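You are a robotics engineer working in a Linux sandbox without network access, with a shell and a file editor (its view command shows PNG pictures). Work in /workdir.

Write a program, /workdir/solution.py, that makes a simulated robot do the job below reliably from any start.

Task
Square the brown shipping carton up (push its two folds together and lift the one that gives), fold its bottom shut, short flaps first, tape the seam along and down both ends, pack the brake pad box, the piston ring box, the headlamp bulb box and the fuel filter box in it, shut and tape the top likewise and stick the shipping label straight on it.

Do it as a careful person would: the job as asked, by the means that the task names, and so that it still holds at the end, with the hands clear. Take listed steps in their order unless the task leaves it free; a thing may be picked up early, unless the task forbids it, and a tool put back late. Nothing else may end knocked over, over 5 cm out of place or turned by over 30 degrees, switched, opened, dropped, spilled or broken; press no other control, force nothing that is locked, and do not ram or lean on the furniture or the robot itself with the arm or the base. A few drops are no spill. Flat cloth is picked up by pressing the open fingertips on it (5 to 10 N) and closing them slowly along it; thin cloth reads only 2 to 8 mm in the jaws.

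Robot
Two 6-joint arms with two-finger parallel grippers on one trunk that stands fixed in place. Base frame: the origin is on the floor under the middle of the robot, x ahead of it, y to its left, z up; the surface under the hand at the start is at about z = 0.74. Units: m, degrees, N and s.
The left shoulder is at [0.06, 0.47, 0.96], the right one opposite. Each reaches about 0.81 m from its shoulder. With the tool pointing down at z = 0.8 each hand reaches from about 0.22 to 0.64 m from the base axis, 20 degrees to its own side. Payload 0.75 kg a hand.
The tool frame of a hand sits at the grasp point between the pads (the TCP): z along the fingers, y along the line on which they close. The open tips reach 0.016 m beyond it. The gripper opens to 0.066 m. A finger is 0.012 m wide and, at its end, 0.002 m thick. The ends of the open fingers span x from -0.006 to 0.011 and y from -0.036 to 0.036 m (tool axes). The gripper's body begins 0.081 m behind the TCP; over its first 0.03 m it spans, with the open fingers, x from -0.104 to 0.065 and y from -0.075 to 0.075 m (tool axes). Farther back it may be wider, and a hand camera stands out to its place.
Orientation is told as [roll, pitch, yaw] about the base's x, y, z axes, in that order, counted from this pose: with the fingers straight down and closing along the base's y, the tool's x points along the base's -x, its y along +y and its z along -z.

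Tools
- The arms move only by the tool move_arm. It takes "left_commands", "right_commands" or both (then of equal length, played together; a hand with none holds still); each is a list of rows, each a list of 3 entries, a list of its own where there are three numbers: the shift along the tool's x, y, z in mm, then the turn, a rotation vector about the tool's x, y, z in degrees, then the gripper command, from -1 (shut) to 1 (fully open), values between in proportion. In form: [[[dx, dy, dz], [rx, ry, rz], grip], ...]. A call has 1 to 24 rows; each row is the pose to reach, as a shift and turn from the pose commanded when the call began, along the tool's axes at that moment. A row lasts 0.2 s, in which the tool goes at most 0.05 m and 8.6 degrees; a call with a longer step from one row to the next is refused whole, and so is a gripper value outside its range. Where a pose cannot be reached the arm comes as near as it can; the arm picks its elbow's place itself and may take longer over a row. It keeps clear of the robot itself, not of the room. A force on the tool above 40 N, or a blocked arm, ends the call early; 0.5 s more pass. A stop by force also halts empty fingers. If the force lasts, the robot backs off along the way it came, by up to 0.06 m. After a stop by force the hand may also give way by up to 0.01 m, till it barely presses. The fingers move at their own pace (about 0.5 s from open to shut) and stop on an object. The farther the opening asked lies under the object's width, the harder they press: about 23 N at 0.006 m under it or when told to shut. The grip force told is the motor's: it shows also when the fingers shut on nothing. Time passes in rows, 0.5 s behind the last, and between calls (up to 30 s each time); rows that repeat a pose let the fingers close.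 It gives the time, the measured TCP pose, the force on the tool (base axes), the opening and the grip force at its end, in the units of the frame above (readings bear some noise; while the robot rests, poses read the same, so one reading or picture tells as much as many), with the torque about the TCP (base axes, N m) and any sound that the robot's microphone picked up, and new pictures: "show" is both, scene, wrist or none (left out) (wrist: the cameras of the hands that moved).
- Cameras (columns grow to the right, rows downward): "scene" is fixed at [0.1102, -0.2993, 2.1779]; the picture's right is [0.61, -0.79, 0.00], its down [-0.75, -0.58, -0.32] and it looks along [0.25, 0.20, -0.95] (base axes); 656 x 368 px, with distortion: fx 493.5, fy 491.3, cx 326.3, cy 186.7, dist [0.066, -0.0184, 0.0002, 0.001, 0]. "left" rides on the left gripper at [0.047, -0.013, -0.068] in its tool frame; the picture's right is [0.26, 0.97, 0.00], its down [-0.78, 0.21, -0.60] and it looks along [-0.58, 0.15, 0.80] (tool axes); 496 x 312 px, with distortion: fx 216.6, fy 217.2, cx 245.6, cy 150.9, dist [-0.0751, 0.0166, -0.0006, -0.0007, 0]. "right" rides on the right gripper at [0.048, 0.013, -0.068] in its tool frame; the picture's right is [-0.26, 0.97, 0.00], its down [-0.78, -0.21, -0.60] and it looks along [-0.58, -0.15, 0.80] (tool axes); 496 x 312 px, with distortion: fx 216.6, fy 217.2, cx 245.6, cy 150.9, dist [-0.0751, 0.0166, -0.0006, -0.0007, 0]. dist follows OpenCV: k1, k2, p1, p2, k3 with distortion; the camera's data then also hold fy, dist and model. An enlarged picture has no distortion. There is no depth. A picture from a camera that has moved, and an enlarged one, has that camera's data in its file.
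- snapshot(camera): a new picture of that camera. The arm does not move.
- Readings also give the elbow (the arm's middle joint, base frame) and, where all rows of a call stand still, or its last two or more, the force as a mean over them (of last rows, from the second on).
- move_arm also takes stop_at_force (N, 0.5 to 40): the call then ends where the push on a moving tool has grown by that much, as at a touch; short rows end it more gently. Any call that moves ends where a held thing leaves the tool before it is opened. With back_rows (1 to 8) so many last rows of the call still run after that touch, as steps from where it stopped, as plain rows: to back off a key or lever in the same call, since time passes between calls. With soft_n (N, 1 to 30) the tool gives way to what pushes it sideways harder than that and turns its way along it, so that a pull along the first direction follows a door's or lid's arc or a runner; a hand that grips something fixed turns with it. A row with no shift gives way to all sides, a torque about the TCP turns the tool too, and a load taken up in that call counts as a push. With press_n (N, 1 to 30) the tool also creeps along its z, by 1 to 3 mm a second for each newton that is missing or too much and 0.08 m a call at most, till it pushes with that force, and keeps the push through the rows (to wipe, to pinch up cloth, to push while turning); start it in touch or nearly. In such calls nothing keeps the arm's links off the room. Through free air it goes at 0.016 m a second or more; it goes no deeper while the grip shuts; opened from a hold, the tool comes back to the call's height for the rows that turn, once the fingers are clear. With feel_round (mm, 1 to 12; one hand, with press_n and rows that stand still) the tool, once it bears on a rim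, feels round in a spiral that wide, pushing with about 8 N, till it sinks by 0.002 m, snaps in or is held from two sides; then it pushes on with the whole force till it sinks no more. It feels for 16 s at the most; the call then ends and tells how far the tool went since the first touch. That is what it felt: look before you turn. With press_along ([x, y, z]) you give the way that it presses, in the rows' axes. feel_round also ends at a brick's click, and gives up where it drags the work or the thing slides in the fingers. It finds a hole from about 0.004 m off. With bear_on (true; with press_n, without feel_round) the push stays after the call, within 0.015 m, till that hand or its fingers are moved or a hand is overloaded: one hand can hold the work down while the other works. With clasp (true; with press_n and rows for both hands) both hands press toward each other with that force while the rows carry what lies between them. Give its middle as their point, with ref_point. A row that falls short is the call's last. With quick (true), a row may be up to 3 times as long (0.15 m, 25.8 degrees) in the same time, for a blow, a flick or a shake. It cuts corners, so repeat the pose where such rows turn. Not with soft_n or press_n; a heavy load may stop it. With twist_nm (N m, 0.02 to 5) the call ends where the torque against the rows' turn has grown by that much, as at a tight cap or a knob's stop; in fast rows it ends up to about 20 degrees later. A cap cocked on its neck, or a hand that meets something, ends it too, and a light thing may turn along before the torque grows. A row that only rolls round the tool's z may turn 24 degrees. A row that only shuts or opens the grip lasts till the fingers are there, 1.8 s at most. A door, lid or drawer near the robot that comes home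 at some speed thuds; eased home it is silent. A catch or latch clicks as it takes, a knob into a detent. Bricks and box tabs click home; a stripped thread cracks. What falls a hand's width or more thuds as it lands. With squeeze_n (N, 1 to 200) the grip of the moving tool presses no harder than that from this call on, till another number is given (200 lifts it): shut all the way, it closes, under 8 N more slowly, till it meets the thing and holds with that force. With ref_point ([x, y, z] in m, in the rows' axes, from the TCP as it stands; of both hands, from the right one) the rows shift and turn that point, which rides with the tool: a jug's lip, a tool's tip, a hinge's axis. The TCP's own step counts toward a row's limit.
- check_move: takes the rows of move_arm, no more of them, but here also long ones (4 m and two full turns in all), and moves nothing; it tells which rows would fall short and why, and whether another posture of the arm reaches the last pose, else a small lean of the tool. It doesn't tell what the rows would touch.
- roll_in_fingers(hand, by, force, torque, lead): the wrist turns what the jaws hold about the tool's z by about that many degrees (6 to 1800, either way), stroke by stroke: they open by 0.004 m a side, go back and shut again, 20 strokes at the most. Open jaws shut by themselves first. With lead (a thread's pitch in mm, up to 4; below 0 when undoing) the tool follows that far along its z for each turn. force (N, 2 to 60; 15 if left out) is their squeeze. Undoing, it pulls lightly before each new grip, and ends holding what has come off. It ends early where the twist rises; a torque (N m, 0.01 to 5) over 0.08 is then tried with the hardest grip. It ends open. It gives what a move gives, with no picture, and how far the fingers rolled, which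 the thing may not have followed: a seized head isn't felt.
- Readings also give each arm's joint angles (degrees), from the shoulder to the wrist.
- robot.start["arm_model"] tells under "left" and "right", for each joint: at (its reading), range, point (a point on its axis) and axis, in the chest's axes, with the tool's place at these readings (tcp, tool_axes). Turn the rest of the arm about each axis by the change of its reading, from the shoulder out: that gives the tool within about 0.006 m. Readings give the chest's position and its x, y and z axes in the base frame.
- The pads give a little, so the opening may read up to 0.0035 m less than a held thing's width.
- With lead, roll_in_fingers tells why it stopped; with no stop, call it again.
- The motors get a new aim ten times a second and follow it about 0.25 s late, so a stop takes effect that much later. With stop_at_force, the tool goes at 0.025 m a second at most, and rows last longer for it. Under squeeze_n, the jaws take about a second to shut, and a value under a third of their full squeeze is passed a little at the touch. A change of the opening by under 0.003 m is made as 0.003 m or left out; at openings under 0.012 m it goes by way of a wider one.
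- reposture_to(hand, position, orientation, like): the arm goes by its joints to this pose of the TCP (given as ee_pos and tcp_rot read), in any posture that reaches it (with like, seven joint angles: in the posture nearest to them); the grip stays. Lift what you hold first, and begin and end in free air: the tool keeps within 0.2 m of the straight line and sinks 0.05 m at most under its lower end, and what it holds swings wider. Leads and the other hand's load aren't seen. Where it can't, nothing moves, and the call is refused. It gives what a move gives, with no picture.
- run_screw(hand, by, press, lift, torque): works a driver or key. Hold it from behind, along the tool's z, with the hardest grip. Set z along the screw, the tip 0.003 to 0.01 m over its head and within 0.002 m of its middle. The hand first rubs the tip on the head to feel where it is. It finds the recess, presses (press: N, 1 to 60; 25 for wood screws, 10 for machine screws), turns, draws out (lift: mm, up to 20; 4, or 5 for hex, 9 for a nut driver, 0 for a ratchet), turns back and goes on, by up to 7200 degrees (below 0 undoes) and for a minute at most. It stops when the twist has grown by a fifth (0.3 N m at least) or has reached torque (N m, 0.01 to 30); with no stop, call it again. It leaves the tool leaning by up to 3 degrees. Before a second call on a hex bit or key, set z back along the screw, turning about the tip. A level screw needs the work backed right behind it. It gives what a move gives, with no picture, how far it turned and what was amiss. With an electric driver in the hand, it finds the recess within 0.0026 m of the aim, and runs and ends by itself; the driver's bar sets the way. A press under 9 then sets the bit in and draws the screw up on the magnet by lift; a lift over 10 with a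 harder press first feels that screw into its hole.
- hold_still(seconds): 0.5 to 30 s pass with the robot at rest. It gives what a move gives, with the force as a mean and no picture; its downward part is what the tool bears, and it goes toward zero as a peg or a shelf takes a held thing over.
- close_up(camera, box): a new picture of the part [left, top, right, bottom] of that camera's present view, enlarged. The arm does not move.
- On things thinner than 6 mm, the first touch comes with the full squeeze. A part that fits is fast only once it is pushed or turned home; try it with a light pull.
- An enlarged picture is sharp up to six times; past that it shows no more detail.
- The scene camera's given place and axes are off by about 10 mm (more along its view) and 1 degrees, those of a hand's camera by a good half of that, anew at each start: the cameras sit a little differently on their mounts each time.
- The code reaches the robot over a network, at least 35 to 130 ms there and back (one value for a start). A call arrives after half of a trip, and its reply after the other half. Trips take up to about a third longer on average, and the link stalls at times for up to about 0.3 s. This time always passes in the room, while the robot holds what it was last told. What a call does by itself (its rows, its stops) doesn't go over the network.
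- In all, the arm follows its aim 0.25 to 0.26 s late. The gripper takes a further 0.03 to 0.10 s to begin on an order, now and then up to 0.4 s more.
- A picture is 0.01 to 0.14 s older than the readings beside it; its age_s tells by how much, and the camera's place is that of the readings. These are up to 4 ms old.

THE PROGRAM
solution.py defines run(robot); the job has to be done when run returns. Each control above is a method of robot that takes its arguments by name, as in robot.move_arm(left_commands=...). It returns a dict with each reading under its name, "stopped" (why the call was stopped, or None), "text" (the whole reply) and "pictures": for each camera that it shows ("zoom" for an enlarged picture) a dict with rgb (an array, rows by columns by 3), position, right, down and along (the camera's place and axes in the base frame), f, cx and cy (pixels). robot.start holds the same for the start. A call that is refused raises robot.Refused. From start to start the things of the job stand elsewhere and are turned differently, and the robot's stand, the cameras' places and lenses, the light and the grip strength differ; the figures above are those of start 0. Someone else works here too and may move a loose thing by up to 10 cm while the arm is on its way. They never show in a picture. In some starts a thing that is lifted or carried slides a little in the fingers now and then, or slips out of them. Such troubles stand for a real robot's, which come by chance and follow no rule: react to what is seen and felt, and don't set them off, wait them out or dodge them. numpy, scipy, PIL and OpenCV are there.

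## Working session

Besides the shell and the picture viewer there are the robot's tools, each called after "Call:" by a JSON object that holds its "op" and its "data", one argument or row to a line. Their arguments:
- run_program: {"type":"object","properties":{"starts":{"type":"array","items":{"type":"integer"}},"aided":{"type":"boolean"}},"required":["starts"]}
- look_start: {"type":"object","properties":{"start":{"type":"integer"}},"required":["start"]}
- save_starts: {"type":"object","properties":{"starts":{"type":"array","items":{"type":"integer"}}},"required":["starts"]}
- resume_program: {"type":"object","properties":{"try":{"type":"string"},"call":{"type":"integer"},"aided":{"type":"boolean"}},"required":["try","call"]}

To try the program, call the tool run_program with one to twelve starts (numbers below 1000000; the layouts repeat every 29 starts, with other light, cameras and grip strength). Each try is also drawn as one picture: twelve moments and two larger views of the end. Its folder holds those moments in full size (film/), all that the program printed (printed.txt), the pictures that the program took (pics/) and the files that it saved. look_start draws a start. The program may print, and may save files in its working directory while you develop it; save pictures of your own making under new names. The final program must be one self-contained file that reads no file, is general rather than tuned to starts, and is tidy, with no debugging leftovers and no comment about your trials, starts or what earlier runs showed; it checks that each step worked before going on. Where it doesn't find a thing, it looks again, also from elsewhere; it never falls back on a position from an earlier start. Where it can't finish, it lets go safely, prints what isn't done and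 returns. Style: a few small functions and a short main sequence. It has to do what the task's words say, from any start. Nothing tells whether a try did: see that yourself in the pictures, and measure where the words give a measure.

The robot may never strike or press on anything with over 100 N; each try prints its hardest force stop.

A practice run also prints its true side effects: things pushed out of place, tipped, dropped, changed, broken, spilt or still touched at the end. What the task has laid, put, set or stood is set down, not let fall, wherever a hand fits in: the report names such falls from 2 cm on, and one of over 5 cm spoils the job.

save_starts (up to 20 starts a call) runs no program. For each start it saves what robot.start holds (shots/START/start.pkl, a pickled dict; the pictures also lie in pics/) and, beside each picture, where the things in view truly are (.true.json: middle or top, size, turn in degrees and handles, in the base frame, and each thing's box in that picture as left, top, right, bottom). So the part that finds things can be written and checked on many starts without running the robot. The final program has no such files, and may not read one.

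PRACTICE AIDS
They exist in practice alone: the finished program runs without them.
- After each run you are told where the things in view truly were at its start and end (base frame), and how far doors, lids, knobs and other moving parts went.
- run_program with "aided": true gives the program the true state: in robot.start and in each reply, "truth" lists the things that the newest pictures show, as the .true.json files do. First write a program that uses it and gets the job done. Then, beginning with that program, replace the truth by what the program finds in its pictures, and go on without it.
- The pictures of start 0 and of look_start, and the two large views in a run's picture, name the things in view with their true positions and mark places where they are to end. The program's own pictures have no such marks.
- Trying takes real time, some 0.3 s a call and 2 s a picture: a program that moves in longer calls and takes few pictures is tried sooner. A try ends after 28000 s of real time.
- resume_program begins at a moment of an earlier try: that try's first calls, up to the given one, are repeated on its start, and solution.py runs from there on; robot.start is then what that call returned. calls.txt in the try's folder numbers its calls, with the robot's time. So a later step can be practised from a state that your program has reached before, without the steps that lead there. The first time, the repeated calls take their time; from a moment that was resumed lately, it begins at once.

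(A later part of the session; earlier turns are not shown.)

```bash
cd /workdir && sed -n 1,460p src/job.py
```

```text
# ---------------------------------------------------------------- the job

# For each look at the flat carton: the hand's heading off the arm's, its tilt and roll, and its distance.
VIEWPOINTS = ((60, 55, -160, 0.2), (0, 20, -60, 0.2), (-60, 40, -60, 0.22), (30, 40, 60, 0.22),
              (-30, 40, 0, 0.26), (60, 55, 160, 0.2), (-30, 55, 120, 0.2))


def viewpoint(target, rotation, distance):
    """The pose in which a hand's camera sees a point clear of the open fingers."""
    return pose(target - rotation @ vec(-0.4 * distance, 0, distance), rotation)


def first_found(what, least, fits):
    """The first of these fits that shows well enough; later ones, and the looks that they need, are not made."""
    for found, merit in fits:
        if merit > least:
            return found
    raise Trouble(f'the {what} was not found')


class Job:
    """The robot and what is known of its things."""

    def __init__(self, robot):
        self.arms = Arms(robot)
        self.sight = Sight(robot, self.arms)
        self.carton = self.place = self.gun = self.gun_home = self.board = None
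        self.goods, self.bare = {}, []
        self.arms.obstacles = {'table and boards': (pose(vec(0, 0, TABLE)), vec(2, 2, 0.07)),
                               'stand': (pose(vec(-0.1, 0, TABLE)), vec(0.27, 0.6, 0.1)),
                               'back of the table': (pose(vec(0.9, 0, TABLE)), vec(0.2, 1, 0.25))}

    def clear_view(self, frame, half, hands=SIDE):
        """Swings arms aside until they hide nothing of this box from the scene camera."""
        points = at(frame, half * list(product(*(np.linspace(-1, 1, int(size / 0.03) + 2) for size in half))))
        for hand in hands:
            now = self.arms.joints(hand)
            bends = [raised(now, up)[1:3] for up in (0, 15, 35)] + [(12, 77)]
            choices = [vec(swing, *bend, *now[3:]) for swing in np.arange(now[0], -110, -12) for bend in bends]
            choices = [now] + [joints for joints in choices if self.arms.clearance(hand, [joints]) > 0.04]
            self.arms.swing(hand, min(choices, key=lambda joints: self.sight.hidden(points, *arm_balls(hand, joints)).sum()))

    def peer(self, hand, target, rotation, distance):
        self.arms.grip({hand: OPEN}, 1)
        self.arms.travel(hand, viewpoint(target, rotation, distance))
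        return self.sight.wrist(hand)

    def views(self, frame, half, hands=SIDE):
        """Views of a box: from the scene camera, and then from several sides with the nearest of the hands that are free."""
        self.clear_view(frame, half, hands)
        middle = frame[:3, 3]
        yield self.sight.scene(middle, 0.12 + 0.9 * half.max())
        for hand in sorted(hands, key=lambda hand: SIDE[hand] * (0.1 - middle[1]))[:1]:
            for az in (-20, 25):
                yield self.peer(hand, middle, lean(azimuth(middle - SHOULDER[hand]) + az, 10), 0.26)

    def expect(self, **changes):
        self.carton = replace(self.carton, **changes)
        self.arms.obstacles['carton'] = self.carton.bounds()

    def look(self, *others, loose=(), hands=SIDE):
        """Measures the carton anew; it stands as expected or in one of these other ways."""
        frame, half = self.carton.bounds()
        self.expect(**vars(first_found('carton', 6, (max((view.carton(guess, loose) for guess in (self.carton, *others)), key=second)
                                                     for view in self.views(frame, half + 0.01, hands)))))
        return self.carton

    def confirm(self):
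        """With the hands about to take hold, checks that nobody has moved the carton."""
        view = self.sight.scene(self.carton.point(0, 0, 0), 0.3)
        carton, merit = view.carton(self.carton)
        if apart(carton.level, self.carton.level)[0] > 0.012 and merit > 5 + view.support(carton_faces(self.carton, view.eye)):
            self.expect(**vars(carton))
            raise Trouble('the carton was moved')

    def attempt(self, action, what, tries=3, hands=SIDE):
        """Repeats an action until it goes without trouble."""
        for _ in range(tries):
            try:
                return action()
            except Trouble as trouble:
                print(f'Trouble in trying to {what}: {trouble}')
                self.arms.withdraw(hands)
        raise Trouble(f'could not {what}')

    def until(self, done, action, what, tries=3):
        """Repeats an action until its check passes."""
        for _ in range(tries):
            if done():
                return
            with suppress(Trouble):
                self.attempt(action, what, 1)
        if not done():
            raise Trouble(f'could not {what}')


def work_place(gun, distance):
    """A place on the table beside the tape board that both arms reach, side on to the left shoulder."""
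    handle = at(gun, GUN_HANDLE)
    places = [vec(x, y, 0.96) for x in np.arange(max(0.345, handle[0] - 0.022), 0.5, 0.005)
              for y in handle[1] - np.arange(0.235, 0.4, 0.005)]
    best = min(places, key=lambda place: 3 * abs(norm(place - SHOULDER[LEFT]) - distance) + abs(place[0] - 0.38)
               + 5 * max(norm(place - SHOULDER[RIGHT]) - 0.635, 0))
    return dict(x=best[0], y=best[1], az=azimuth(best - SHOULDER[LEFT]) + 99)


def is_easy(arms, hand, frame):
    joints = postures(hand, frame)[0]
    return (0.25 < stretch(hand, frame) < REACH and joint_room(hand, [frame], joints) > 6
            and abs(joints[4]) > 20 and arms.clearance(hand, [joints]) > 0.035)


def find_flat_carton(job):
    carton = first_found('carton', 9, (view.flat_carton() for view in job.views(pose(vec(0.43, 0, TABLE)), vec(0.2, 0.33, 0.02))))
    job.carton, job.arms.obstacles['carton'] = carton, carton.bounds()
    return carton


def calibrate(job):
    """Looks at the flat carton from many sides with both hands, since the joints lie degrees off their readings."""
    arms, carton, shots = job.arms, find_flat_carton(job), []
    for hand, side in SIDE.items():
        target = carton.point(0.06 * side, 0, 0)
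        for az, tilt, roll, distance in VIEWPOINTS:
            frame = viewpoint(target, lean(azimuth(target - SHOULDER[hand]) + side * az, tilt, side * roll), distance)
            if is_easy(arms, hand, frame):
                arms.swing(hand, postures(hand, frame)[0])
                view = job.sight.wrist(hand)
                shots.append((hand, arms.joints(hand), view))
        if norm(find_flat_carton(job).point(0.2, 0, 0) - carton.point(0.2, 0, 0)) > 0.012:
            raise Trouble('the carton was moved')
    job.expect(**vars(job.sight.calibrate(carton, shots + [(SCENE, None, job.sight.scene(carton.point(0, 0, 0), 0.33))])))


def find_gun(job, hands=SIDE):
    guess, reach = (vec(0.62, 0.26, 0), (0.14, 0.17)) if job.gun is None else (place_of(job.gun), (0.12, 0.12))
    views = job.views(pose(vec(*guess[:2], TABLE) + (-0.15, 0.04, 0)), vec(0.08, 0, 0.03) + (*reach, 0), hands)
    job.gun = first_found('tape gun', 9, (view.gun(guess, reach) for view in views))


def survey(job):
    job.attempt(lambda: calibrate(job), 'calibrate the arms')
    find_gun(job)
    board = first_found('spares board', 9, (view.find([sheet(SPARES_BOARD)], BOARD, vec(0.48, -0.38, 0), (0.16, 0.18), range(0, 180, 8))
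                                            for view in job.views(pose(vec(0.48, -0.38, TABLE)), vec(0.2, 0.24, 0.02))))
    job.gun_home, job.place, job.board = job.gun, work_place(job.gun, 0.52), (board, vec(*SPARES_BOARD / 2, 0.05))


def to_gun(job, points):
    return GUN_HANDLE[1] - at(inv(job.gun), points)[..., 1]


class Squeeze:
    """Where the hands go as the lying carton opens, with its left fold drawn away from the tape gun and toward the right arm."""

    def __init__(self, job):
        self.arms, self.carton = job.arms, job.carton
        self.along = heading(self.carton.az)
        self.pitch = turn(self.along, -12)  # hands in line with the forearms give way less
        self.first = vec(self.carton.x, self.carton.y, TABLE) + self.along * self.carton.half_length
        self.first_room = to_gun(job, self.first)
        self.last_room = max(self.first_room, 0.22, to_gun(job, vec(0.42, 0.09, 0)))

    def room(self, shear):
        """The sliding has to be over before the right hand bears down."""
        rate = np.clip(2 * (self.last_room - self.first_room), 0.2, 0.32)
        gained = rate * (np.cos(np.radians(max(self.carton.shear, 32))) - np.cos(np.radians(min(shear, 72))))
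        return np.clip(self.first_room + gained, self.first_room, self.last_room)

    def wall(self, shear):
        return Z * np.sin(np.radians(shear)) - self.along * np.cos(np.radians(shear))

    def left_fold(self, shear):
        return self.first - self.along * (self.room(shear) - self.first_room)

    def push(self, shear):
        """The force on the right fold: toward the left fold at first, then down the wall so that nothing slides."""
        squeeze = np.interp(shear, (20, 34, 45, 60, 72, 84), (18, 14.5, 11, 8, 6, 0))
        bearing = np.interp(shear, (70, 84, 105, 135), (0, 14, 12, 5))
        return (squeeze * unit(0.24 * self.along - 0.17 * self.wall(shear))
                + min(bearing, 4) * self.wall(shear + 90) - bearing * self.wall(shear))

    def left(self, shear, share=1.0):
        """The left fingertips as a stop: leaning on the table, their front edge is level with the crease."""
        tilt = np.interp(self.room(shear), (0.115, 0.145, 0.17, 0.21), (12, 20, 20, 36))
        risen = np.interp(shear, (20, 40), (0, 1))
        frame = pose(self.left_fold(shear) + 0.003 * self.along + 0.005 * risen * Z, self.pitch @ lean(self.carton.az + 180, tilt))
        return self.arms.pushing(LEFT, frame, -share * self.push(min(shear, 70)) * (1, 1, 0) - 7 * (share > 0) * (1 - risen) * Z)

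    def right(self, shear, share=1.0):
        """The flank of the right fingers on the other fold, rolling over it as it rises."""
        fold = self.left_fold(shear) - 0.244 * self.along + 0.17 * self.wall(shear) + 0.008 * Z
        frame = pose(fold, self.pitch @ lean(self.carton.az, np.interp(shear, (30, 80), (14, -35)), 90))
        return self.arms.pushing(RIGHT, frame @ pose((0, -0.005, 0.013)), share * self.push(shear))

    def both(self, shear, share=1.0):
        return {LEFT: self.left(shear, share), RIGHT: self.right(shear, share)}

    def parted(self, shear, gap):
        return {LEFT: shifted(self.left(shear, 0), (gap - 0.005) * self.along), RIGHT: shifted(self.right(shear, 0), -gap * self.along)}


def drag(job, shift):
    """Slides the flat carton with the left fingertips."""
    arms, frame = job.arms, pose(job.carton.point(0, 0, 0.007) + 0.02 * unit(shift), lean(job.carton.az + 180, 12))
    arms.grip({LEFT: SHUT}, 1)
    arms.travel(LEFT, shifted(frame, 0.04 * Z))
    arms.touch({LEFT: frame})
    arms.move({LEFT: arms.pushing(LEFT, shifted(frame, shift), 4 * unit(shift) - 7 * Z)}, 0.04)
    arms.move({LEFT: [shifted(frame, shift + height * Z) for height in (0.005, 0.05)]})


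def best_shift(job):
    """How the flat carton should slide to be in easy reach, with room for a fingertip between each fold and the board beside it."""
    def merit(shift):
        left, right = (job.carton.point(0, 0, 0) + shift + folds * (side, side, 0) for side in (1, -1))
        left, right = to_gun(job, left) - 0.08, box_distance(right, *job.board)
        room = min(left[4] - 0.018, right[4] - 0.015, left.min() + 0.005, right.min() + 0.005, 0.014)
        return room + 0.15 * min(left[4], 0.066) - 0.06 * norm(shift) - 0.15 * max(abs(job.carton.x + shift[0] - 0.41), 0.025)

    folds = np.array([(job.carton.half_length, across, 0) for across in np.linspace(-0.14, 0.14, 9)]) @ turn(Z, -job.carton.az)
    return max(np.array(list(product(np.arange(-0.08, 0.06, 0.01), np.arange(-0.06, 0.06, 0.002), [0]))), key=merit)


def land(arms, frames, along):
    """Sets the fingertips on the table beside the folds. One that lands high slides inward: off a board, or dragging the carton from under it."""
    for _ in range(4):
        heights = arms.touch(frames)
        hand = max(heights, key=heights.get)
        if heights[hand] < TABLE + 0.008:
            return
        inward = -SIDE[hand] * along
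        slid = shifted(frames[hand], 0.009 * inward)
        arms.move({hand: arms.pushing(hand, slid, 4 * inward - 7 * Z)}, 0.02)
        if arms.pose(hand)[2, 3] < TABLE + 0.008:
            frames = {**frames, hand: slid}
        else:
            arms.reach({hand: [shifted(slid, 0.022 * Z), shifted(frames[hand], 0.022 * Z)]})
    raise Trouble('no room for a finger beside a fold')


def squeeze_open(job, gap, rise):
    """Pushes the two folds together, lifts the right one and takes it well past square, since card springs back."""
    arms, squeeze, start = job.arms, Squeeze(job), job.carton.shear
    along, parted = squeeze.along, squeeze.parted(start, gap)

    def push_to(shears, share=1.0):
        """Gives the distance between the hands afterwards."""
        arms.move(together([squeeze.both(shear, share) for shear in shears]), 0.045, 20)
        span = apart(arms.pose(LEFT), arms.pose(RIGHT))[0]
        if span < norm(0.24 * along - 0.17 * squeeze.wall(shears[-1])) - 0.02:
            raise Trouble('a fingertip slipped off its fold')
        return span

    arms.grip({LEFT: SHUT, RIGHT: SHUT}, 1)
    for hand, frame in parted.items():
        arms.travel(hand, shifted(frame, 0.09 * Z), frame, *(squeeze.both(shear)[hand] for shear in sweep(start, 86)))
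    arms.reach(lifted(parted, 0.02))
    job.confirm()
    if start < 5:
        land(arms, parted, along)
        arms.lag[RIGHT] += rise * Z
    else:
        arms.reach({RIGHT: parted[RIGHT]})
        arms.touch({LEFT: parted[LEFT]})
    push_to([start], 0.45)
    if start < 20:
        try:
            flat = push_to([start + 7], 0.55)
            push_to([start + 9])
            if flat - push_to([start + 18, start + 32]) < 0.007:
                raise Trouble('the folds did not give')
        except Trouble:
            arms.move(together([squeeze.both(start + 6, 0.45), lifted(parted, 0.008)]), 0.06)
            raise
        start += 38
    push_to(sweep(min(start, 80), 86, 6))
    short = arms.error(RIGHT, squeeze.right(86, 0)) - arms.error(LEFT, away := squeeze.left(86, 0))
    arms.lag[RIGHT] += np.clip(short @ along, 0, 0.03) * along
    push_to([86])
    arms.move({LEFT: [shifted(away, 0.03 * along + 0.03 * Z), shifted(away, 0.16 * along + 0.17 * Z)]})
    arms.move({RIGHT: [squeeze.right(shear) for shear in sweep(94, 141)]}, 0.05)
    arms.wait(4.5)
    arms.move({RIGHT: [shifted(squeeze.right(135, 0), height * Z) for height in (0.02, 0.12)]}, 0.05)
    middle = squeeze.left_fold(90) - 0.124 * along
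    job.expect(x=middle[0], y=middle[1], shear=90)


def is_square(job):
    """The scene camera tells the skew of a lying carton badly, so the right hand's looks into its open end."""
    carton = job.look(*(replace(job.carton, shear=shear) for shear in {FLAT, 25, 57, 90} - {job.carton.shear}))
    if carton.shear > 12:
        view = job.peer(RIGHT, carton.point(0, 0, 0), lean(carton.az - 55, 25), 0.26)
        job.expect(**vars(max((view.carton(replace(carton, shear=shear)) for shear in (carton.shear, 180 - carton.shear)), key=second)[0]))
    return abs(job.carton.shear - 90) < 12


def square_up(job):
    gaps, rises = cycle((0.008, 0.008, 0.012, 0.012)), cycle((0, 0.005, 0.009))
    job.look()
    if norm(shift := best_shift(job)) > 0.006:
        job.attempt(lambda: drag(job, shift), 'slide the carton')
    job.until(lambda: is_square(job), lambda: squeeze_open(job, next(gaps), next(rises)), 'square the carton up', tries=10)


def turn_up(job):
    """Pinches a short flap of the lying carton and stands it at the work place, that end up."""
    arms, carton = job.arms, job.carton
    goal = replace(carton, lying=False, **job.place)
    sagged = replace(goal, shear=90 if goal.based else 78).hinge(NEAR) @ inv(goal.hinge(NEAR))  # its weight skews an open tube
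    goal = sagged @ goal.frame
    pinch = pose(carton.on_flap(NEAR, carton.flaps[NEAR], FLAP - 0.03))
    pinch = inv(carton.frame) @ pose(pinch[:3, 3] + 0.02 * Z, lean(carton.az - 90, 45))
    lifted, above = shifted(carton.frame, 0.06 * Z), shifted(goal, 0.04 * Z)
    way = [shifted(blend(lifted, above, share), 0.045 * np.sin(np.pi * share) * Z) @ pinch for share in np.linspace(0, 1, 9)]
    arms.grip({RIGHT: 0.4}, 1)
    arms.travel(RIGHT, backed(carton.frame @ pinch, 0.08), *way)
    arms.reach({RIGHT: backed(carton.frame @ pinch, 0.055)})
    job.confirm()
    arms.reach({RIGHT: carton.frame @ pinch}, 0.08)
    arms.grip({RIGHT: SHUT})
    arms.move({RIGHT: way}, 0.2, 42)
    arms.move({RIGHT: shifted(goal @ pinch, 0.003 * Z)}, 0.04)
    arms.grip({RIGHT: 0.2})
    arms.move({RIGHT: backed(arms.goal(RIGHT), 0.08)})
    job.expect(lying=False, **job.place)


def stand_up(job):
    before = job.carton
    job.until(lambda: not job.look(before).lying, lambda: turn_up(job), 'stand the carton up')


def together(steps):
    return {hand: [step[hand] for step in steps] for hand in SIDE}


def lifted(frames, height):
    return {hand: shifted(frame, height * Z) for hand, frame in frames.items()}


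def come_down(job, steps, lift=0.07):
    """Lowers both hands to the first of these pairs of poses, in postures that suit them all."""
    arms = job.arms
    for hand, path in together(steps).items():
        arms.travel(hand, shifted(path[0], lift * Z), *path)
    arms.reach(lifted(steps[0], lift / 2 + 0.01))
    job.confirm()
    arms.reach(steps[0], tolerance=0.004)


def pinching_long_flaps(carton, angle):
    return {hand: carton.hinge(flap) @ pose(0 * Z, turn(Y, -angle)) @ pose((FLAP - 0.026) * Z, lean(-90 * SIDE[hand], -22 * SIDE[hand]))
            for hand, flap in LONG_FLAPS.items()}


def carry_and_spread(job):
    """Pinches both long flaps, takes the carton to the work place, trues it and bends the flaps out of the way."""
    arms, carton = job.arms, job.carton
    goal = replace(carton, shear=90, **job.place)
    past = replace(goal, shear=90 + np.clip(0.8 * (90 - carton.shear), -15, 15))
    angle = min(np.mean(carton.flaps[2:]), -6)
    found = {hand: pinching_long_flaps(carton, min(carton.flaps[flap], -6))[hand] for hand, flap in LONG_FLAPS.items()}
    steps = [found, lifted(found, 0.02), lifted(pinching_long_flaps(past, angle), 0.02)]
    steps += [pinching_long_flaps(past, bent) for bent in sweep(angle, -48)]
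    arms.grip({LEFT: 0.4, RIGHT: 0.4}, 1)
    come_down(job, steps)
    arms.grip({LEFT: SHUT, RIGHT: SHUT})
    arms.move(together(steps[1:]), 0.08)
    arms.wait(4)
    if not all(map(arms.holds, SIDE)):
        raise Trouble('a long flap is not between the fingers')
    arms.move(together([pinching_long_flaps(goal, bent) for bent in sweep(-48, -28)]), 0.08)
    arms.grip({LEFT: 0.2, RIGHT: 0.2})
    arms.move({hand: backed(arms.goal(hand), 0.07) for hand in SIDE})
    job.expect(shear=90, flaps=(*carton.flaps[:2], -25, -25), **job.place)


def in_place(job):
    carton, place = job.look(loose=[flap for flap in LONG_FLAPS.values() if job.carton.flaps[flap] > -18]), job.place
    return (np.hypot(carton.x - place['x'], carton.y - place['y']) < 0.02 and abs(carton.az - place['az']) < 6
            and abs(carton.shear - 90) < 8 and max(carton.flaps[2:]) < -10 and sum(carton.flaps[2:]) < -32)


def spread(job):
    job.until(lambda: in_place(job), lambda: carry_and_spread(job), 'put the carton in place with its long flaps spread')


def folding(carton, flap, angle, force):
    """A force square to a flap."""
    return carton.on_flap(flap, angle, 0, -force) - carton.on_flap(flap, angle, 0)


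def jaw_width(angle):
    return np.interp(angle, (62, 95), (0.042, 0.024))


def at_end(carton, hand, tilt, *spot):
    """A hand at a spot on its short flap, leaning in and closing along the seam."""
    flap = SHORT_FLAPS[hand]
    return pose(carton.on_flap(flap, *spot) + 0.008 * heading(carton.az + 90), lean(azimuth(-carton.hinge(flap)[:3, 0]), tilt, -90 * SIDE[hand]))


def bend_in(job):
    """Straddles both short flaps and bends them so far that they spring back to level.

    An upright flap would shove the light carton along, so it is first bent alone, with the other hand against the opposite wall.
    """
    def placed(hand, angle):
        if hand not in flaps:
            return at_end(carton, hand, 40, 0, -0.02, np.interp(angle - start, (-14, 0), (0.03, 0.003)))
        state = replace(carton, shear=np.interp(angle, (5, 60), (carton.shear, 90)))
        tilt = np.interp(angle, (20, 60, 110, 150), (18, 26, 22, 6))
        return at_end(state, hand, tilt, angle, 0.06, 0.002) @ pose(-SIDE[hand] * jaw_width(angle) / 2 * Y)

    def push(hand, angle):
        force = np.interp(angle - flaps.get(hand, start), (-4, 12), (0, 4.5))
        return folding(carton, SHORT_FLAPS[hand], *((angle, force) if hand in flaps else (0, force * np.interp(angle, (20, 80), (1, 0)))))

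    def hands(angle):
        return {hand: placed(hand, angle) for hand in SIDE}

    spread(job)
    arms, carton = job.arms, job.carton
    flaps = {hand: carton.flaps[SHORT_FLAPS[hand]] for hand in (RIGHT, LEFT)}
    flaps = next(({hand: angle} for hand, angle in flaps.items() if angle < 30), flaps)
    start, last = min(flaps.values()), 156 if len(flaps) == 2 else 108
    angles = (start, *sweep(start + 10, last, 15), last)
    arms.grip({hand: opened(jaw_width(start - 14)) if hand in flaps else SHUT for hand in SIDE}, 1)
    come_down(job, [*map(hands, (start - 14, *angles))])
    for angle in angles:
        arms.grips.update({hand: opened(jaw_width(angle)) for hand in flaps})
        arms.track(hands(angle), {hand: push(hand, angle) for hand in SIDE}, firm=False)
    arms.wait(3.5)
    arms.relax()
    way = [{hand: placed(hand, angle if hand in flaps else start - 14) for hand in SIDE} for angle in sweep(last - 6, 95, 20)]
    arms.move(together([*way, lifted(way[-1], 0.13)]), 0.1)
    rests = {SHORT_FLAPS[hand]: 0.58 * last for hand in flaps}
    job.expect(flaps=tuple(rests.get(flap, angle) for flap, angle in enumerate(carton.flaps)))


def fold_short_flaps(job):
    job.until(lambda: min(job.look(loose=SHORT_FLAPS.values()).flaps[:2]) > 83, lambda: bend_in(job), 'fold the short flaps', tries=6)


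def on_top(job, along, across, az=58, tilt=54):
    """The right hand's pose on the shut carton, coming from its right side."""
    return pose(job.carton.point(along, across, FACE + 0.003), lean(job.carton.az + az, tilt))


def bear_on(arms, frame, force):
    height = max(arms.pose(RIGHT)[2, 3] - frame[2, 3], 0.016)
    arms.reach({RIGHT: shifted(frame, height * Z)}, 0.08, 0.004)
    arms.lag[RIGHT][2] = SAG
    arms.move({RIGHT: [shifted(frame, 0.01 * Z), arms.pushing(RIGHT, frame, -force * Z)]}, 0.04)


def spanning_seam(job):
```

```bash
cd /workdir && sed -n 460,910p src/job.py
```

```text
def spanning_seam(job):
    return on_top(job, -0.067, 0.003, 40)


def beside_seam(job):
    return on_top(job, -0.01, -0.062)


def bend_shut(job):
    """Folds both long flaps down with fingertips that stand square enough to grip; the right hand then spans the seam."""
    arms, carton = job.arms, job.carton
    askew = azimuth(carton.point(0, 0, 0) - SHOULDER[LEFT]) + 24  # in line with the forearm the wrist would have to flip

    def hands(angle, off=0.003):
        radius, tilt = np.interp(angle, (50, 90), (0.066, 0.056)), np.interp(angle, (0, 60), (66, 42))
        ways = {LEFT: askew, RIGHT: carton.az + np.interp(angle, (20, 80), (72, 58))}
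        return {hand: pose(carton.on_flap(flap, angle, radius, off), lean(ways[hand], tilt)) for hand, flap in LONG_FLAPS.items()}

    def pushes(angle, force):
        return {hand: folding(carton, flap, angle, force) for hand, flap in LONG_FLAPS.items()}

    start = min(*carton.flaps[2:], SPRUNG[LEFT_FLAP])
    angles = sweep(start, 90, 9)
    later = [{**hands(90), RIGHT: frame} for frame in (spanning_seam(job), beside_seam(job))]
    arms.grip({LEFT: SHUT, RIGHT: SHUT}, 1)
    come_down(job, [hands(start, 0.035), *map(hands, angles), *later], 0.08)
    for angle in angles:
        arms.track(hands(angle), pushes(angle, np.interp(angle - start, (0, 30), (1, 4.5))), firm=False)
    last = hands(90)
    arms.track(last, pushes(90, 10))
    job.expect(flaps=(90, 90, 90, 90))
    arms.wait(4)
    arms.shift({RIGHT: 0.062 * Z}, 0.05)
    arms.grip({RIGHT: OPEN}, 1)
    bear_on(arms, spanning_seam(job), 12)
    arms.move({LEFT: [shifted(last[LEFT], 0.02 * Z), backed(last[LEFT], 0.12)]})


def shut_and_hold(job):
    job.look(replace(job.carton, flaps=SPRUNG), loose=LONG_FLAPS.values())
    bend_shut(job)
    view = next(job.views(*job.carton.bounds(), [LEFT]))
    (carton, merit), (_, against) = (view.carton(replace(job.carton, flaps=(90, 90, 90, left)), reach=0.01) for left in (90, SPRUNG[LEFT_FLAP]))
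    if against > merit + 10 or job.arms.pose(RIGHT)[2, 3] > carton.point(0, 0, FACE + 0.016)[2]:
        raise Trouble('a long flap is not down')
    if merit > 6 and apart(carton.level, job.carton.level)[0] < 0.015:
        job.expect(**vars(carton))


def steady(job):
    """Bears on the carton beside the seam with the right hand, so that the gun neither pushes it away nor tips it."""
    job.arms.grip({RIGHT: SHUT}, 1)
    job.arms.travel(RIGHT, shifted(beside_seam(job), 0.04 * Z))
    bear_on(job.arms, beside_seam(job), 15)


def gun_at(job, along, up, tilt, across=0.0, side=0.0):
    """The left hand's pose for the gun's roller here on the carton, its handle tilted forward and to the left."""
    upright = np.column_stack([-Z, -X, Y])
    return job.carton.frame @ pose(vec(along, across, up), turn(Y, tilt) @ upright @ turn(Y, side)) @ GUN_HELD


def gun_grip(job):
    """The left hand's pose on the lying gun, leant off the carton as far as the hand's width calls for."""
    grip, room = job.gun @ GUN_GRIP, to_gun(job, job.carton.point(0.124, 0.089, 0))
    return turned(grip, grip[:3, 3], job.gun[:3, 0], -np.interp(room, (0.068, 0.096), (15, 0)))


def gun_way(job):
    """From above the gun's place to the carton's left side."""
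    grip = gun_grip(job)
    return [shifted(grip, 0.13 * Z + 0.04 * job.gun[:3, 0]), pose(vec(*grip[:2, 3], 1.04), lean(0, 5, 180)),
            gun_at(job, 0.04, 0.1, 10, 0.18)]


def grasp(arms, hand, grip, look, height):
    """Lowers an open hand to a grip, once a look from just above finds the thing between the fingers."""
    for _ in range(3):
        arms.reach({hand: shifted(grip, height * Z)}, 0.08)
        before, grip = grip, look()
        if np.less(apart(before, grip), (0.006, 5)).all():
            arms.reach({hand: shifted(grip, 0.6 * height * Z)}, 0.08)
            arms.approach({hand: grip})
            return arms.reach({hand: grip})
    raise Trouble('it does not keep its place')


def check_hold(arms, hand, width):
    if abs(arms.opening(hand) - width) > 0.007:
        arms.grip({hand: OPEN})
        raise Trouble('the fingers missed it')


def take_gun(job):
    """Lifts the handle in a light grip, so that it swings to its stop on the hand, and only then grips hard."""
    def look():
        job.gun = first_found('tape gun', 3, [job.sight.wrist(LEFT).gun(place_of(job.gun), (0.04, 0.04))])
        return gun_grip(job)

    arms = job.arms
    find_gun(job, [LEFT])
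    arms.grip({LEFT: OPEN}, 1)
    arms.travel(LEFT, shifted(gun_grip(job), 0.12 * Z), gun_grip(job), *gun_way(job))
    grasp(arms, LEFT, look(), look, 0.055)
    arms.grip({LEFT: SHUT}, 7, squeeze_n=10)
    check_hold(arms, LEFT, 0.02)
    way = gun_way(job)
    arms.move({LEFT: [shifted(gun_grip(job), 0.07 * Z + 0.012 * job.gun[:3, 0]), way[0]]}, 0.08)
    arms.grip({LEFT: SHUT}, 4, squeeze_n=200)
    arms.tool[LEFT] = inv(GUN_HELD)[:3, 3]
    arms.move({LEFT: way[1:]}, 0.12)


def put_gun_back(job):
    arms = job.arms
    if apart(job.gun @ GUN_GRIP, job.gun_home @ GUN_GRIP)[0] > 0.025:  # someone has given it another place
        job.gun_home = job.gun
    job.gun = job.gun_home
    arms.move({LEFT: gun_way(job)[::-1]}, 0.12)
    arms.tool[LEFT] = 0 * Z
    arms.reach({LEFT: shifted(gun_grip(job), 0.004 * Z)}, 0.06)
    arms.grip({LEFT: 0.4})
    arms.move({LEFT: shifted(gun_grip(job), 0.15 * Z)})


def take_hold(job, frame, way, forces):
    """Presses the roller on the card, harder and then to either side, until the tape is heard to take."""
    arms = job.arms
    for aside in np.outer((0, 0.016, -0.016), job.carton.frame[:3, 1]):
        arms.relax([LEFT])
        arms.reach({LEFT: shifted(frame, aside - 0.024 * way)}, 0.08, 0.004)
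        for force in forces:
            arms.heard = ''
            arms.track({LEFT: shifted(frame, aside)}, {LEFT: force * way})
            if 'rip' in arms.heard:
                return aside, force
        arms.move({LEFT: shifted(frame, aside - 0.024 * way)}, 0.08)
    raise Trouble('the tape did not take')


def roll_off(job, frames, way, forces, least=0):
    """Lays tape along these poses until the roller runs off the edge of the face that it presses on."""
    arms, way = job.arms, job.carton.frame[:3, :3] @ way
    aside, force = take_hold(job, frames[0], way, forces)
    depths = []
    for frame in frames:
        arms.track({LEFT: shifted(frame, aside)}, {LEFT: max(force + 1.5, least) * way})
        depths.append(-arms.error(LEFT, frame) @ way)
        if depths[-1] > np.median(depths) + 0.014:
            break
    arms.relax([LEFT])


def tape_top(job, end):
    """From the middle of the seam to one end."""
    start, tilts = (0.035, (20, 10)) if end > 0 else (0.045, (10, 0))
    job.arms.reach({LEFT: gun_at(job, start, 0.095, tilts[0])}, 0.1, 0.005)
    frames = [gun_at(job, start + end * gone, FACE + 0.012, np.interp(gone, (0, 0.06), tilts), 0, 1)
              for gone in np.arange(0, 0.18 - end * start, 0.02)]
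    roll_off(job, frames, -Z, (5, 8, 10), 10)
    job.arms.move({LEFT: gun_at(job, end * 0.165, 0.05, tilts[1])}, 0.08)


def tape_wall(job, end):
    """Down first and then up over the edge, since the roller may be a finger's width higher or lower than the arm reads."""
    tilt, side = (58, 3) if end > 0 else (-6, 0)
    job.arms.reach({LEFT: [gun_at(job, end * 0.17, 0.09, 10), gun_at(job, end * 0.17, 0.03, tilt, 0, side)]}, 0.1, 0.005)
    frames = [gun_at(job, end * 0.136, up, tilt, 0, side) for up in (0.022, 0.008, *np.arange(-0.006, 0.11, 0.015))]
    roll_off(job, frames, -end * X, (3, 5.5, 7, 8.5))
    job.arms.move({LEFT: gun_at(job, end * 0.11, 0.105, tilt, 0, side)}, 0.06)


def lay_tape(job):
    """Makes the strokes that are still wanting. The first holds the flaps, and frees the right hand from the seam."""
    arms = job.arms
    try:
        for stroke, end in job.bare:
            stroke(job, end)
            job.expect(taped=True)
            if arms.grips[RIGHT] == OPEN:
                arms.shift({RIGHT: 0.04 * Z})
                steady(job)
    finally:
        if arms.holds(LEFT):
            roller = at(inv(job.carton.frame) @ arms.pose(LEFT), arms.tool[LEFT])
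            arms.shift({LEFT: max(0.11 - roller[2], 0) * Z}, 0.08)
            arms.move({LEFT: gun_at(job, roller[0] / 2, 0.11, 0, 0.1)}, 0.1, 25)
            put_gun_back(job)


def seal(job):
    job.attempt(lambda: (steady if job.carton.taped else shut_and_hold)(job), 'hold the long flaps shut')
    job.attempt(lambda: take_gun(job), 'take the tape gun', hands=[LEFT])
    lay_tape(job)
    job.arms.draw_back(RIGHT)


def shows_tape(spots, *views):
    """Glare can give tape the colour of card in one view."""
    return all(any(view.contrast(spot) > 0.07 for view in views) for spot in spots)


def bare_strokes(job):
    """Looks from above and from both ends, every 2 cm, for strokes that have left a place bare."""
    carton = job.look()
    above = job.sight.scene(carton.point(0, 0, FACE), 0.2)
    for hand, end in SIDE.items():
        job.arms.grip({hand: OPEN}, 1)
        job.arms.travel(hand, pose(carton.point(end * 0.24, 0, FACE + 0.05), lean(carton.az + 90 + 90 * end, 0)))
        view = job.sight.wrist(hand)
        if not shows_tape(carton.frame @ [pose(vec(end * along, 0, FACE)) for along in np.arange(0.01, 0.12, 0.02)], view, above):
            yield tape_top, end
        if not shows_tape(carton.frame @ [pose(vec(end * 0.124, 0, FACE - down), turn(Y, 90 * end)) for down in (0.012, 0.03, 0.048)], view):
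            yield tape_wall, end


def is_sealed(job):
    job.bare = [(stroke, end) for end in (1, -1) for stroke in (tape_top, tape_wall)]
    if job.carton.taped:
        job.expect(flaps=(90, 90, 90, 90))
        job.bare = list(bare_strokes(job))
        job.expect(taped=any((tape_top, end) not in job.bare for end in (1, -1)))
    return not job.bare


def shut_and_tape(job):
    spread(job)
    job.until(lambda: is_sealed(job), lambda: seal(job), 'shut and tape the carton')


def clasping(middle, az, roll, tilt, gap=0.0):
    """Both hands on the end walls; fingertips hold only when they stand nearly square to the card."""
    aims = {LEFT: turn(X, -50) @ lean(180, tilt - 6, 180), RIGHT: turn(X, -38) @ lean(0, tilt)}
    return {hand: pose(middle, turn(Z, az) @ turn(X, roll)) @ pose(side * (0.126 + gap) * X, aims[hand]) for hand, side in SIDE.items()}


def lay_down(job):
    """Clasps the taped carton near one side, so that it swings over when lifted, and lays it down open end first."""
    arms, az, first = job.arms, job.carton.az, job.carton.point(0, 0.06, 0.004)
    goal = Carton(0.44, at(job.gun, GUN_HANDLE)[1] - 0.32, 90, lying=True, based=True)
    shift = vec(0.39, goal.y, first[2]) - first
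    way = [(first, az, 0, 72)] * 2
    way += [(first + share * shift + 0.02 * Z, az + share * (90 - az), 0, 72 + 14 * share) for share in (0, 0.3, 0.6, 1)]
    way += [(vec(x, goal.y, TABLE + height), 90, roll, tilt) for x, height, roll, tilt in (
        (0.405, 0.175, 18, 86), (0.42, 0.192, 36, 86), (0.43, 0.205, 52, 86), (0.44, 0.215, 62, 86),
        (0.44, 0.185, 62, 84), (0.44, 0.16, 62, 80), (0.44, 0.147, 62, 80), (0.44, 0.142, 62, 80))]
    arms.grip({LEFT: SHUT, RIGHT: SHUT}, 1)
    come_down(job, [clasping(*way[0], 0.025), *(clasping(*step) for step in way)], 0.09)
    arms.move(clasping(*way[0]), 0.04)
    for step in way:
        arms.track(clasping(*step), {hand: -9 * side * heading(step[1]) for hand, side in SIDE.items()})
    arms.move(clasping(*way[-1]), 0.05)
    arms.shift({hand: vec(0, 0.02 * side, 0.008) for hand, side in SIDE.items()}, 0.05)
    arms.move(lifted(clasping(*way[-1][:3], 60, 0.04), 0.1))
    job.carton = goal
    job.expect()


def tip_over(job):
    before, tumbled = job.carton, Carton(0.46, job.carton.y, 90, based=True)
    turned_only = replace(before, x=0.46, az=90)
    job.until(lambda: job.look(before, tumbled, turned_only).based, lambda: lay_down(job), 'tip the carton over')
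    job.place = work_place(job.gun, 0.555)


def berth(job, name):
    """Where a box is to stand: three lengthwise in a row and the last across them, clear of the short flaps' swing."""
    across, up, az = {BRAKE: (-0.04, 0, 0), RING: (0.04, 0, 0), BULB: (0, 0, 0), FILTER: (0, GOODS[BULB][2], 90)}[name]
    return job.carton.frame @ pose(vec(0, across, FLOOR + up + GOODS[name][2] / 2), turn(Z, az))


def placing(job, name):
    """The hand's pose at a box's berth, leant off the flaps and toward the shoulder, and its hold on the box."""
    box = berth(job, name)
    across = at(inv(job.carton.frame), box[:3, 3])[1]
    top = (GOODS[name][2] / 2 - 0.017) * Z
    if name == FILTER:
        hold = pose(top, lean(0, 0))
        return within_reach(RIGHT, box @ pose(0 * Z, turn(Z, 180)) @ hold), hold
    hold = pose(top, lean(0, 15))
    return within_reach(RIGHT, box @ pose(abs(across) / 6 * Z, turn(X, 350 * across)) @ hold), hold


def pick(job, name, hold, destination):
    def effort(box):
        grip = shifted(box @ hold, 0.03 * Z)
        return 20 * apart(grip, within_reach(RIGHT, grip))[1] + norm(postures(RIGHT, grip)[0] - postures(RIGHT, destination)[0])

    def look():
        seen = first_found(name, 2.5, [job.sight.wrist(RIGHT).box(name, box[2, 3] - GOODS[name][2] / 2)])
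        job.goods[name] = pose(seen[:3, 3], box[:3, :3] @ turn(Z, wrapped(azimuth(seen[:3, 0]) - azimuth(box[:3, 0]), 180)))
        return job.goods[name] @ hold

    arms, box = job.arms, min((job.goods[name] @ pose(0 * Z, turn(Z, az)) for az in (0, 180)), key=effort)
    arms.grip({RIGHT: OPEN}, 1)
    arms.travel(RIGHT, shifted(box @ hold, 0.09 * Z), box @ hold)
    grasp(arms, RIGHT, box @ hold, look, 0.04)
    arms.grip({RIGHT: SHUT}, 5)
    check_hold(arms, RIGHT, GOODS[name][1])
    arms.move({RIGHT: shifted(arms.goal(RIGHT), 0.1 * Z)})


def put_in(job, name):
    arms, (frame, hold) = job.arms, placing(job, name)
    above = shifted(frame, 0.012 * heading(job.carton.az) + (0.985 - frame[2, 3]) * Z)
    if name == BULB:
        part_boxes(job)
    pick(job, name, hold, above)
    arms.travel(RIGHT, above, frame)
    arms.reach({RIGHT: [blend(above, frame, 0.7), shifted(frame, 0.015 * Z)]}, 0.1)
    arms.move({RIGHT: shifted(frame, -0.003 * Z)}, 0.04)
    arms.grip({RIGHT: opened(GOODS[name][1] + 0.014)})
    arms.move({RIGHT: [shifted(frame, 0.03 * Z), above]})
    job.goods[name] = berth(job, name)


def part_boxes(job):
    """Opens the fingers between the two flat boxes, which slides them to the walls."""
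    arms, frame = job.arms, job.carton.frame @ pose((FLOOR + 0.008) * Z, lean(0, 15))
    above = shifted(frame, 0.012 * heading(job.carton.az) + 0.2 * Z)
    arms.grip({RIGHT: SHUT}, 1)
    arms.travel(RIGHT, above, frame)
    arms.reach({RIGHT: [blend(above, frame, 0.7), shifted(frame, 0.03 * Z)]}, 0.1)
    arms.reach({RIGHT: frame}, 0.05)
    for width in (0.02, 0.032, 0.043, 0.02):
        arms.grip({RIGHT: opened(width)}, 1)
    arms.move({RIGHT: [shifted(frame, 0.03 * Z), above]})


def inside(job, frame):
    return box_distance(frame[:3, 3], job.carton.level, vec(0.11, 0.08, 1)) < 0


def look_at_box(job, name, place, az, distance):
    floor = BOARD if box_distance(place[:3, 3], *job.board) < 0 else TABLE
    if inside(job, place):
        floor, distance = berth(job, name)[2, 3] - GOODS[name][2] / 2, 0.21
    target = vec(*place[:2, 3], floor + 0.02)
    return job.peer(RIGHT, target, lean(azimuth(target - SHOULDER[RIGHT]) + az, 0), distance).box(name, floor)


def box_sightings(job, name):
    """Looks for a box where it should be, then on the board, in the carton and between them, and checks each hint from close by."""
    board, carton = job.board[0], job.carton.level
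    for az in (-20, 30):
        if name in job.goods:
            yield look_at_box(job, name, job.goods[name], az, 0.13)
        for place in (board, carton, pose((board + carton)[:3, 3] / 2)):
            hint, merit = look_at_box(job, name, place, az, 0.24)
            if merit > 1.5 and hint[1, 3] < job.carton.y + 0.13:
                yield look_at_box(job, name, hint, az, 0.13)


def packed(job, name):
    job.look()
    job.goods[name] = first_found(name, 4.5, box_sightings(job, name))
    return inside(job, job.goods[name])


def pack(job):
    for name in GOODS:
        job.until(lambda: packed(job, name), lambda: put_in(job, name), f'pack the {name}', tries=4)


def label_hand(job, hang):
    """The left hand's pose when the label's free end touches the left flap and the rest stands at this angle."""
    end = job.carton.point(-LABEL[0] / 2, 0.038, FACE + 0.003)
    toward = heading(job.carton.az) * np.cos(np.radians(hang)) + Z * np.sin(np.radians(hang))
    return pose(end + (LABEL[0] - 0.012) * toward, lean(job.carton.az - 180, 46, -90))


def take_label(job):
    """Pinches the edge that stands out from the feeder, and brings the label over the carton from its far end."""
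    guess = place_of(job.gun_home @ pose(GUN_HANDLE + (0.155, 0.164, 0)))
    views = job.views(pose(vec(*guess[:2], FEEDER)), vec(0.1, 0.1, 0.01))
    label = first_found('label', 5, (view.label(FEEDER, guess, (0.11, 0.11)) for view in views))
    label = first_found('label', 5, [job.peer(LEFT, label[:3, 3], lean(0, 30, -90), 0.13).label(FEEDER, place_of(label), (0.03, 0.03))])
    arms, along = job.arms, label[:3, 0]
    pinch, over = label @ pose(vec(0.012 - LABEL[0] / 2, 0, -0.002), lean(0, 68, -90)), shifted(label_hand(job, 40), 0.03 * Z)
    before = shifted(pinch, 0.008 * Z - 0.036 * along)
    way = [shifted(pinch, vec(*rise)) for rise in ((-0.02, 0, 0.04), (-0.04, 0, 0.14))]
    way += [pose(blend(way[-1], over, share)[:3, 3], lean((job.carton.az - 180) * share, 68 - 22 * share, -90)) for share in np.linspace(0.1, 1, 10)]
    arms.grip({LEFT: 0.3}, 1)
    arms.travel(LEFT, shifted(before, 0.08 * Z), before, pinch, *way, label_hand(job, 0))
    arms.reach({LEFT: before})
    arms.reach({LEFT: pinch}, 0.05)
    arms.grip({LEFT: SHUT}, 4)
    arms.move({LEFT: way[:2]}, 0.05)
    arms.move({LEFT: way[2:]})
    arms.reach({LEFT: over})


def stick_label(job):
    """Lays the label down from its free end, holds it there while the left hand lets go, and presses it on."""
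    arms = job.arms
    take_label(job)
    for hang in (40, 30, 20, 10, 0):
        arms.track({LEFT: label_hand(job, hang)})
    arms.grip({RIGHT: SHUT}, 1)
    above = pose(job.carton.point(-0.035, 0.038, FACE + 0.06), lean(job.carton.az + 58, 42))
    arms.travel(RIGHT, above)
    bear_on(arms, on_top(job, -0.035, 0.038, tilt=40), 8)
    arms.grip({LEFT: -0.7})
    last = label_hand(job, 0)
    arms.move({LEFT: [shifted(last, 0.022 * heading(job.carton.az) + 0.008 * Z),
                      pose(job.carton.point(0.08, 0.08, FACE + 0.08), lean(job.carton.az - 160, 35, -65))]}, 0.04)
    for along in (0, 0.04):
        arms.shift({RIGHT: 0.015 * Z})
        bear_on(arms, on_top(job, along, 0.038, tilt=40), 8)
    arms.withdraw()


def is_labelled(job):
    carton = job.look()
    middle = carton.frame @ pose(vec(0, 0.038, FACE))
    label, merit = job.sight.scene(middle[:3, 3], 0.2).label(middle[2, 3], place_of(middle), (0.04, 0.04))
    if merit > 5 and abs(wrapped(place_of(label)[2] - carton.az, 180)) > 8:
        raise Trouble('the label has stuck askew')
    return merit > 5


def put_label_on(job):
    job.until(lambda: is_labelled(job), lambda: stick_label(job), 'stick the label on')


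STEPS = (('find the things', survey),
         ('square the carton up', square_up),
         ('stand it bottom up', stand_up),
         ('spread the long bottom flaps', spread),
         ('fold the short bottom flaps', fold_short_flaps),
         ('shut and tape the bottom', shut_and_tape),
         ('tip it over', tip_over),
         ('stand it top up', stand_up),
         ('spread the long top flaps', spread),
         ('pack the four boxes', pack),
         ('fold the short top flaps', fold_short_flaps),
         ('shut and tape the top', shut_and_tape),
         ('stick the label on', put_label_on))


def run(robot):
    job = Job(robot)
    for done, (_, step) in enumerate(STEPS):
        try:
            step(job)
        except Trouble as trouble:
            job.arms.withdraw()
            print(f'Stopped: {trouble}. Not done:', ', '.join(what for what, _ in STEPS[done:]))
            return
    print('The carton is packed, taped and labelled.')
```

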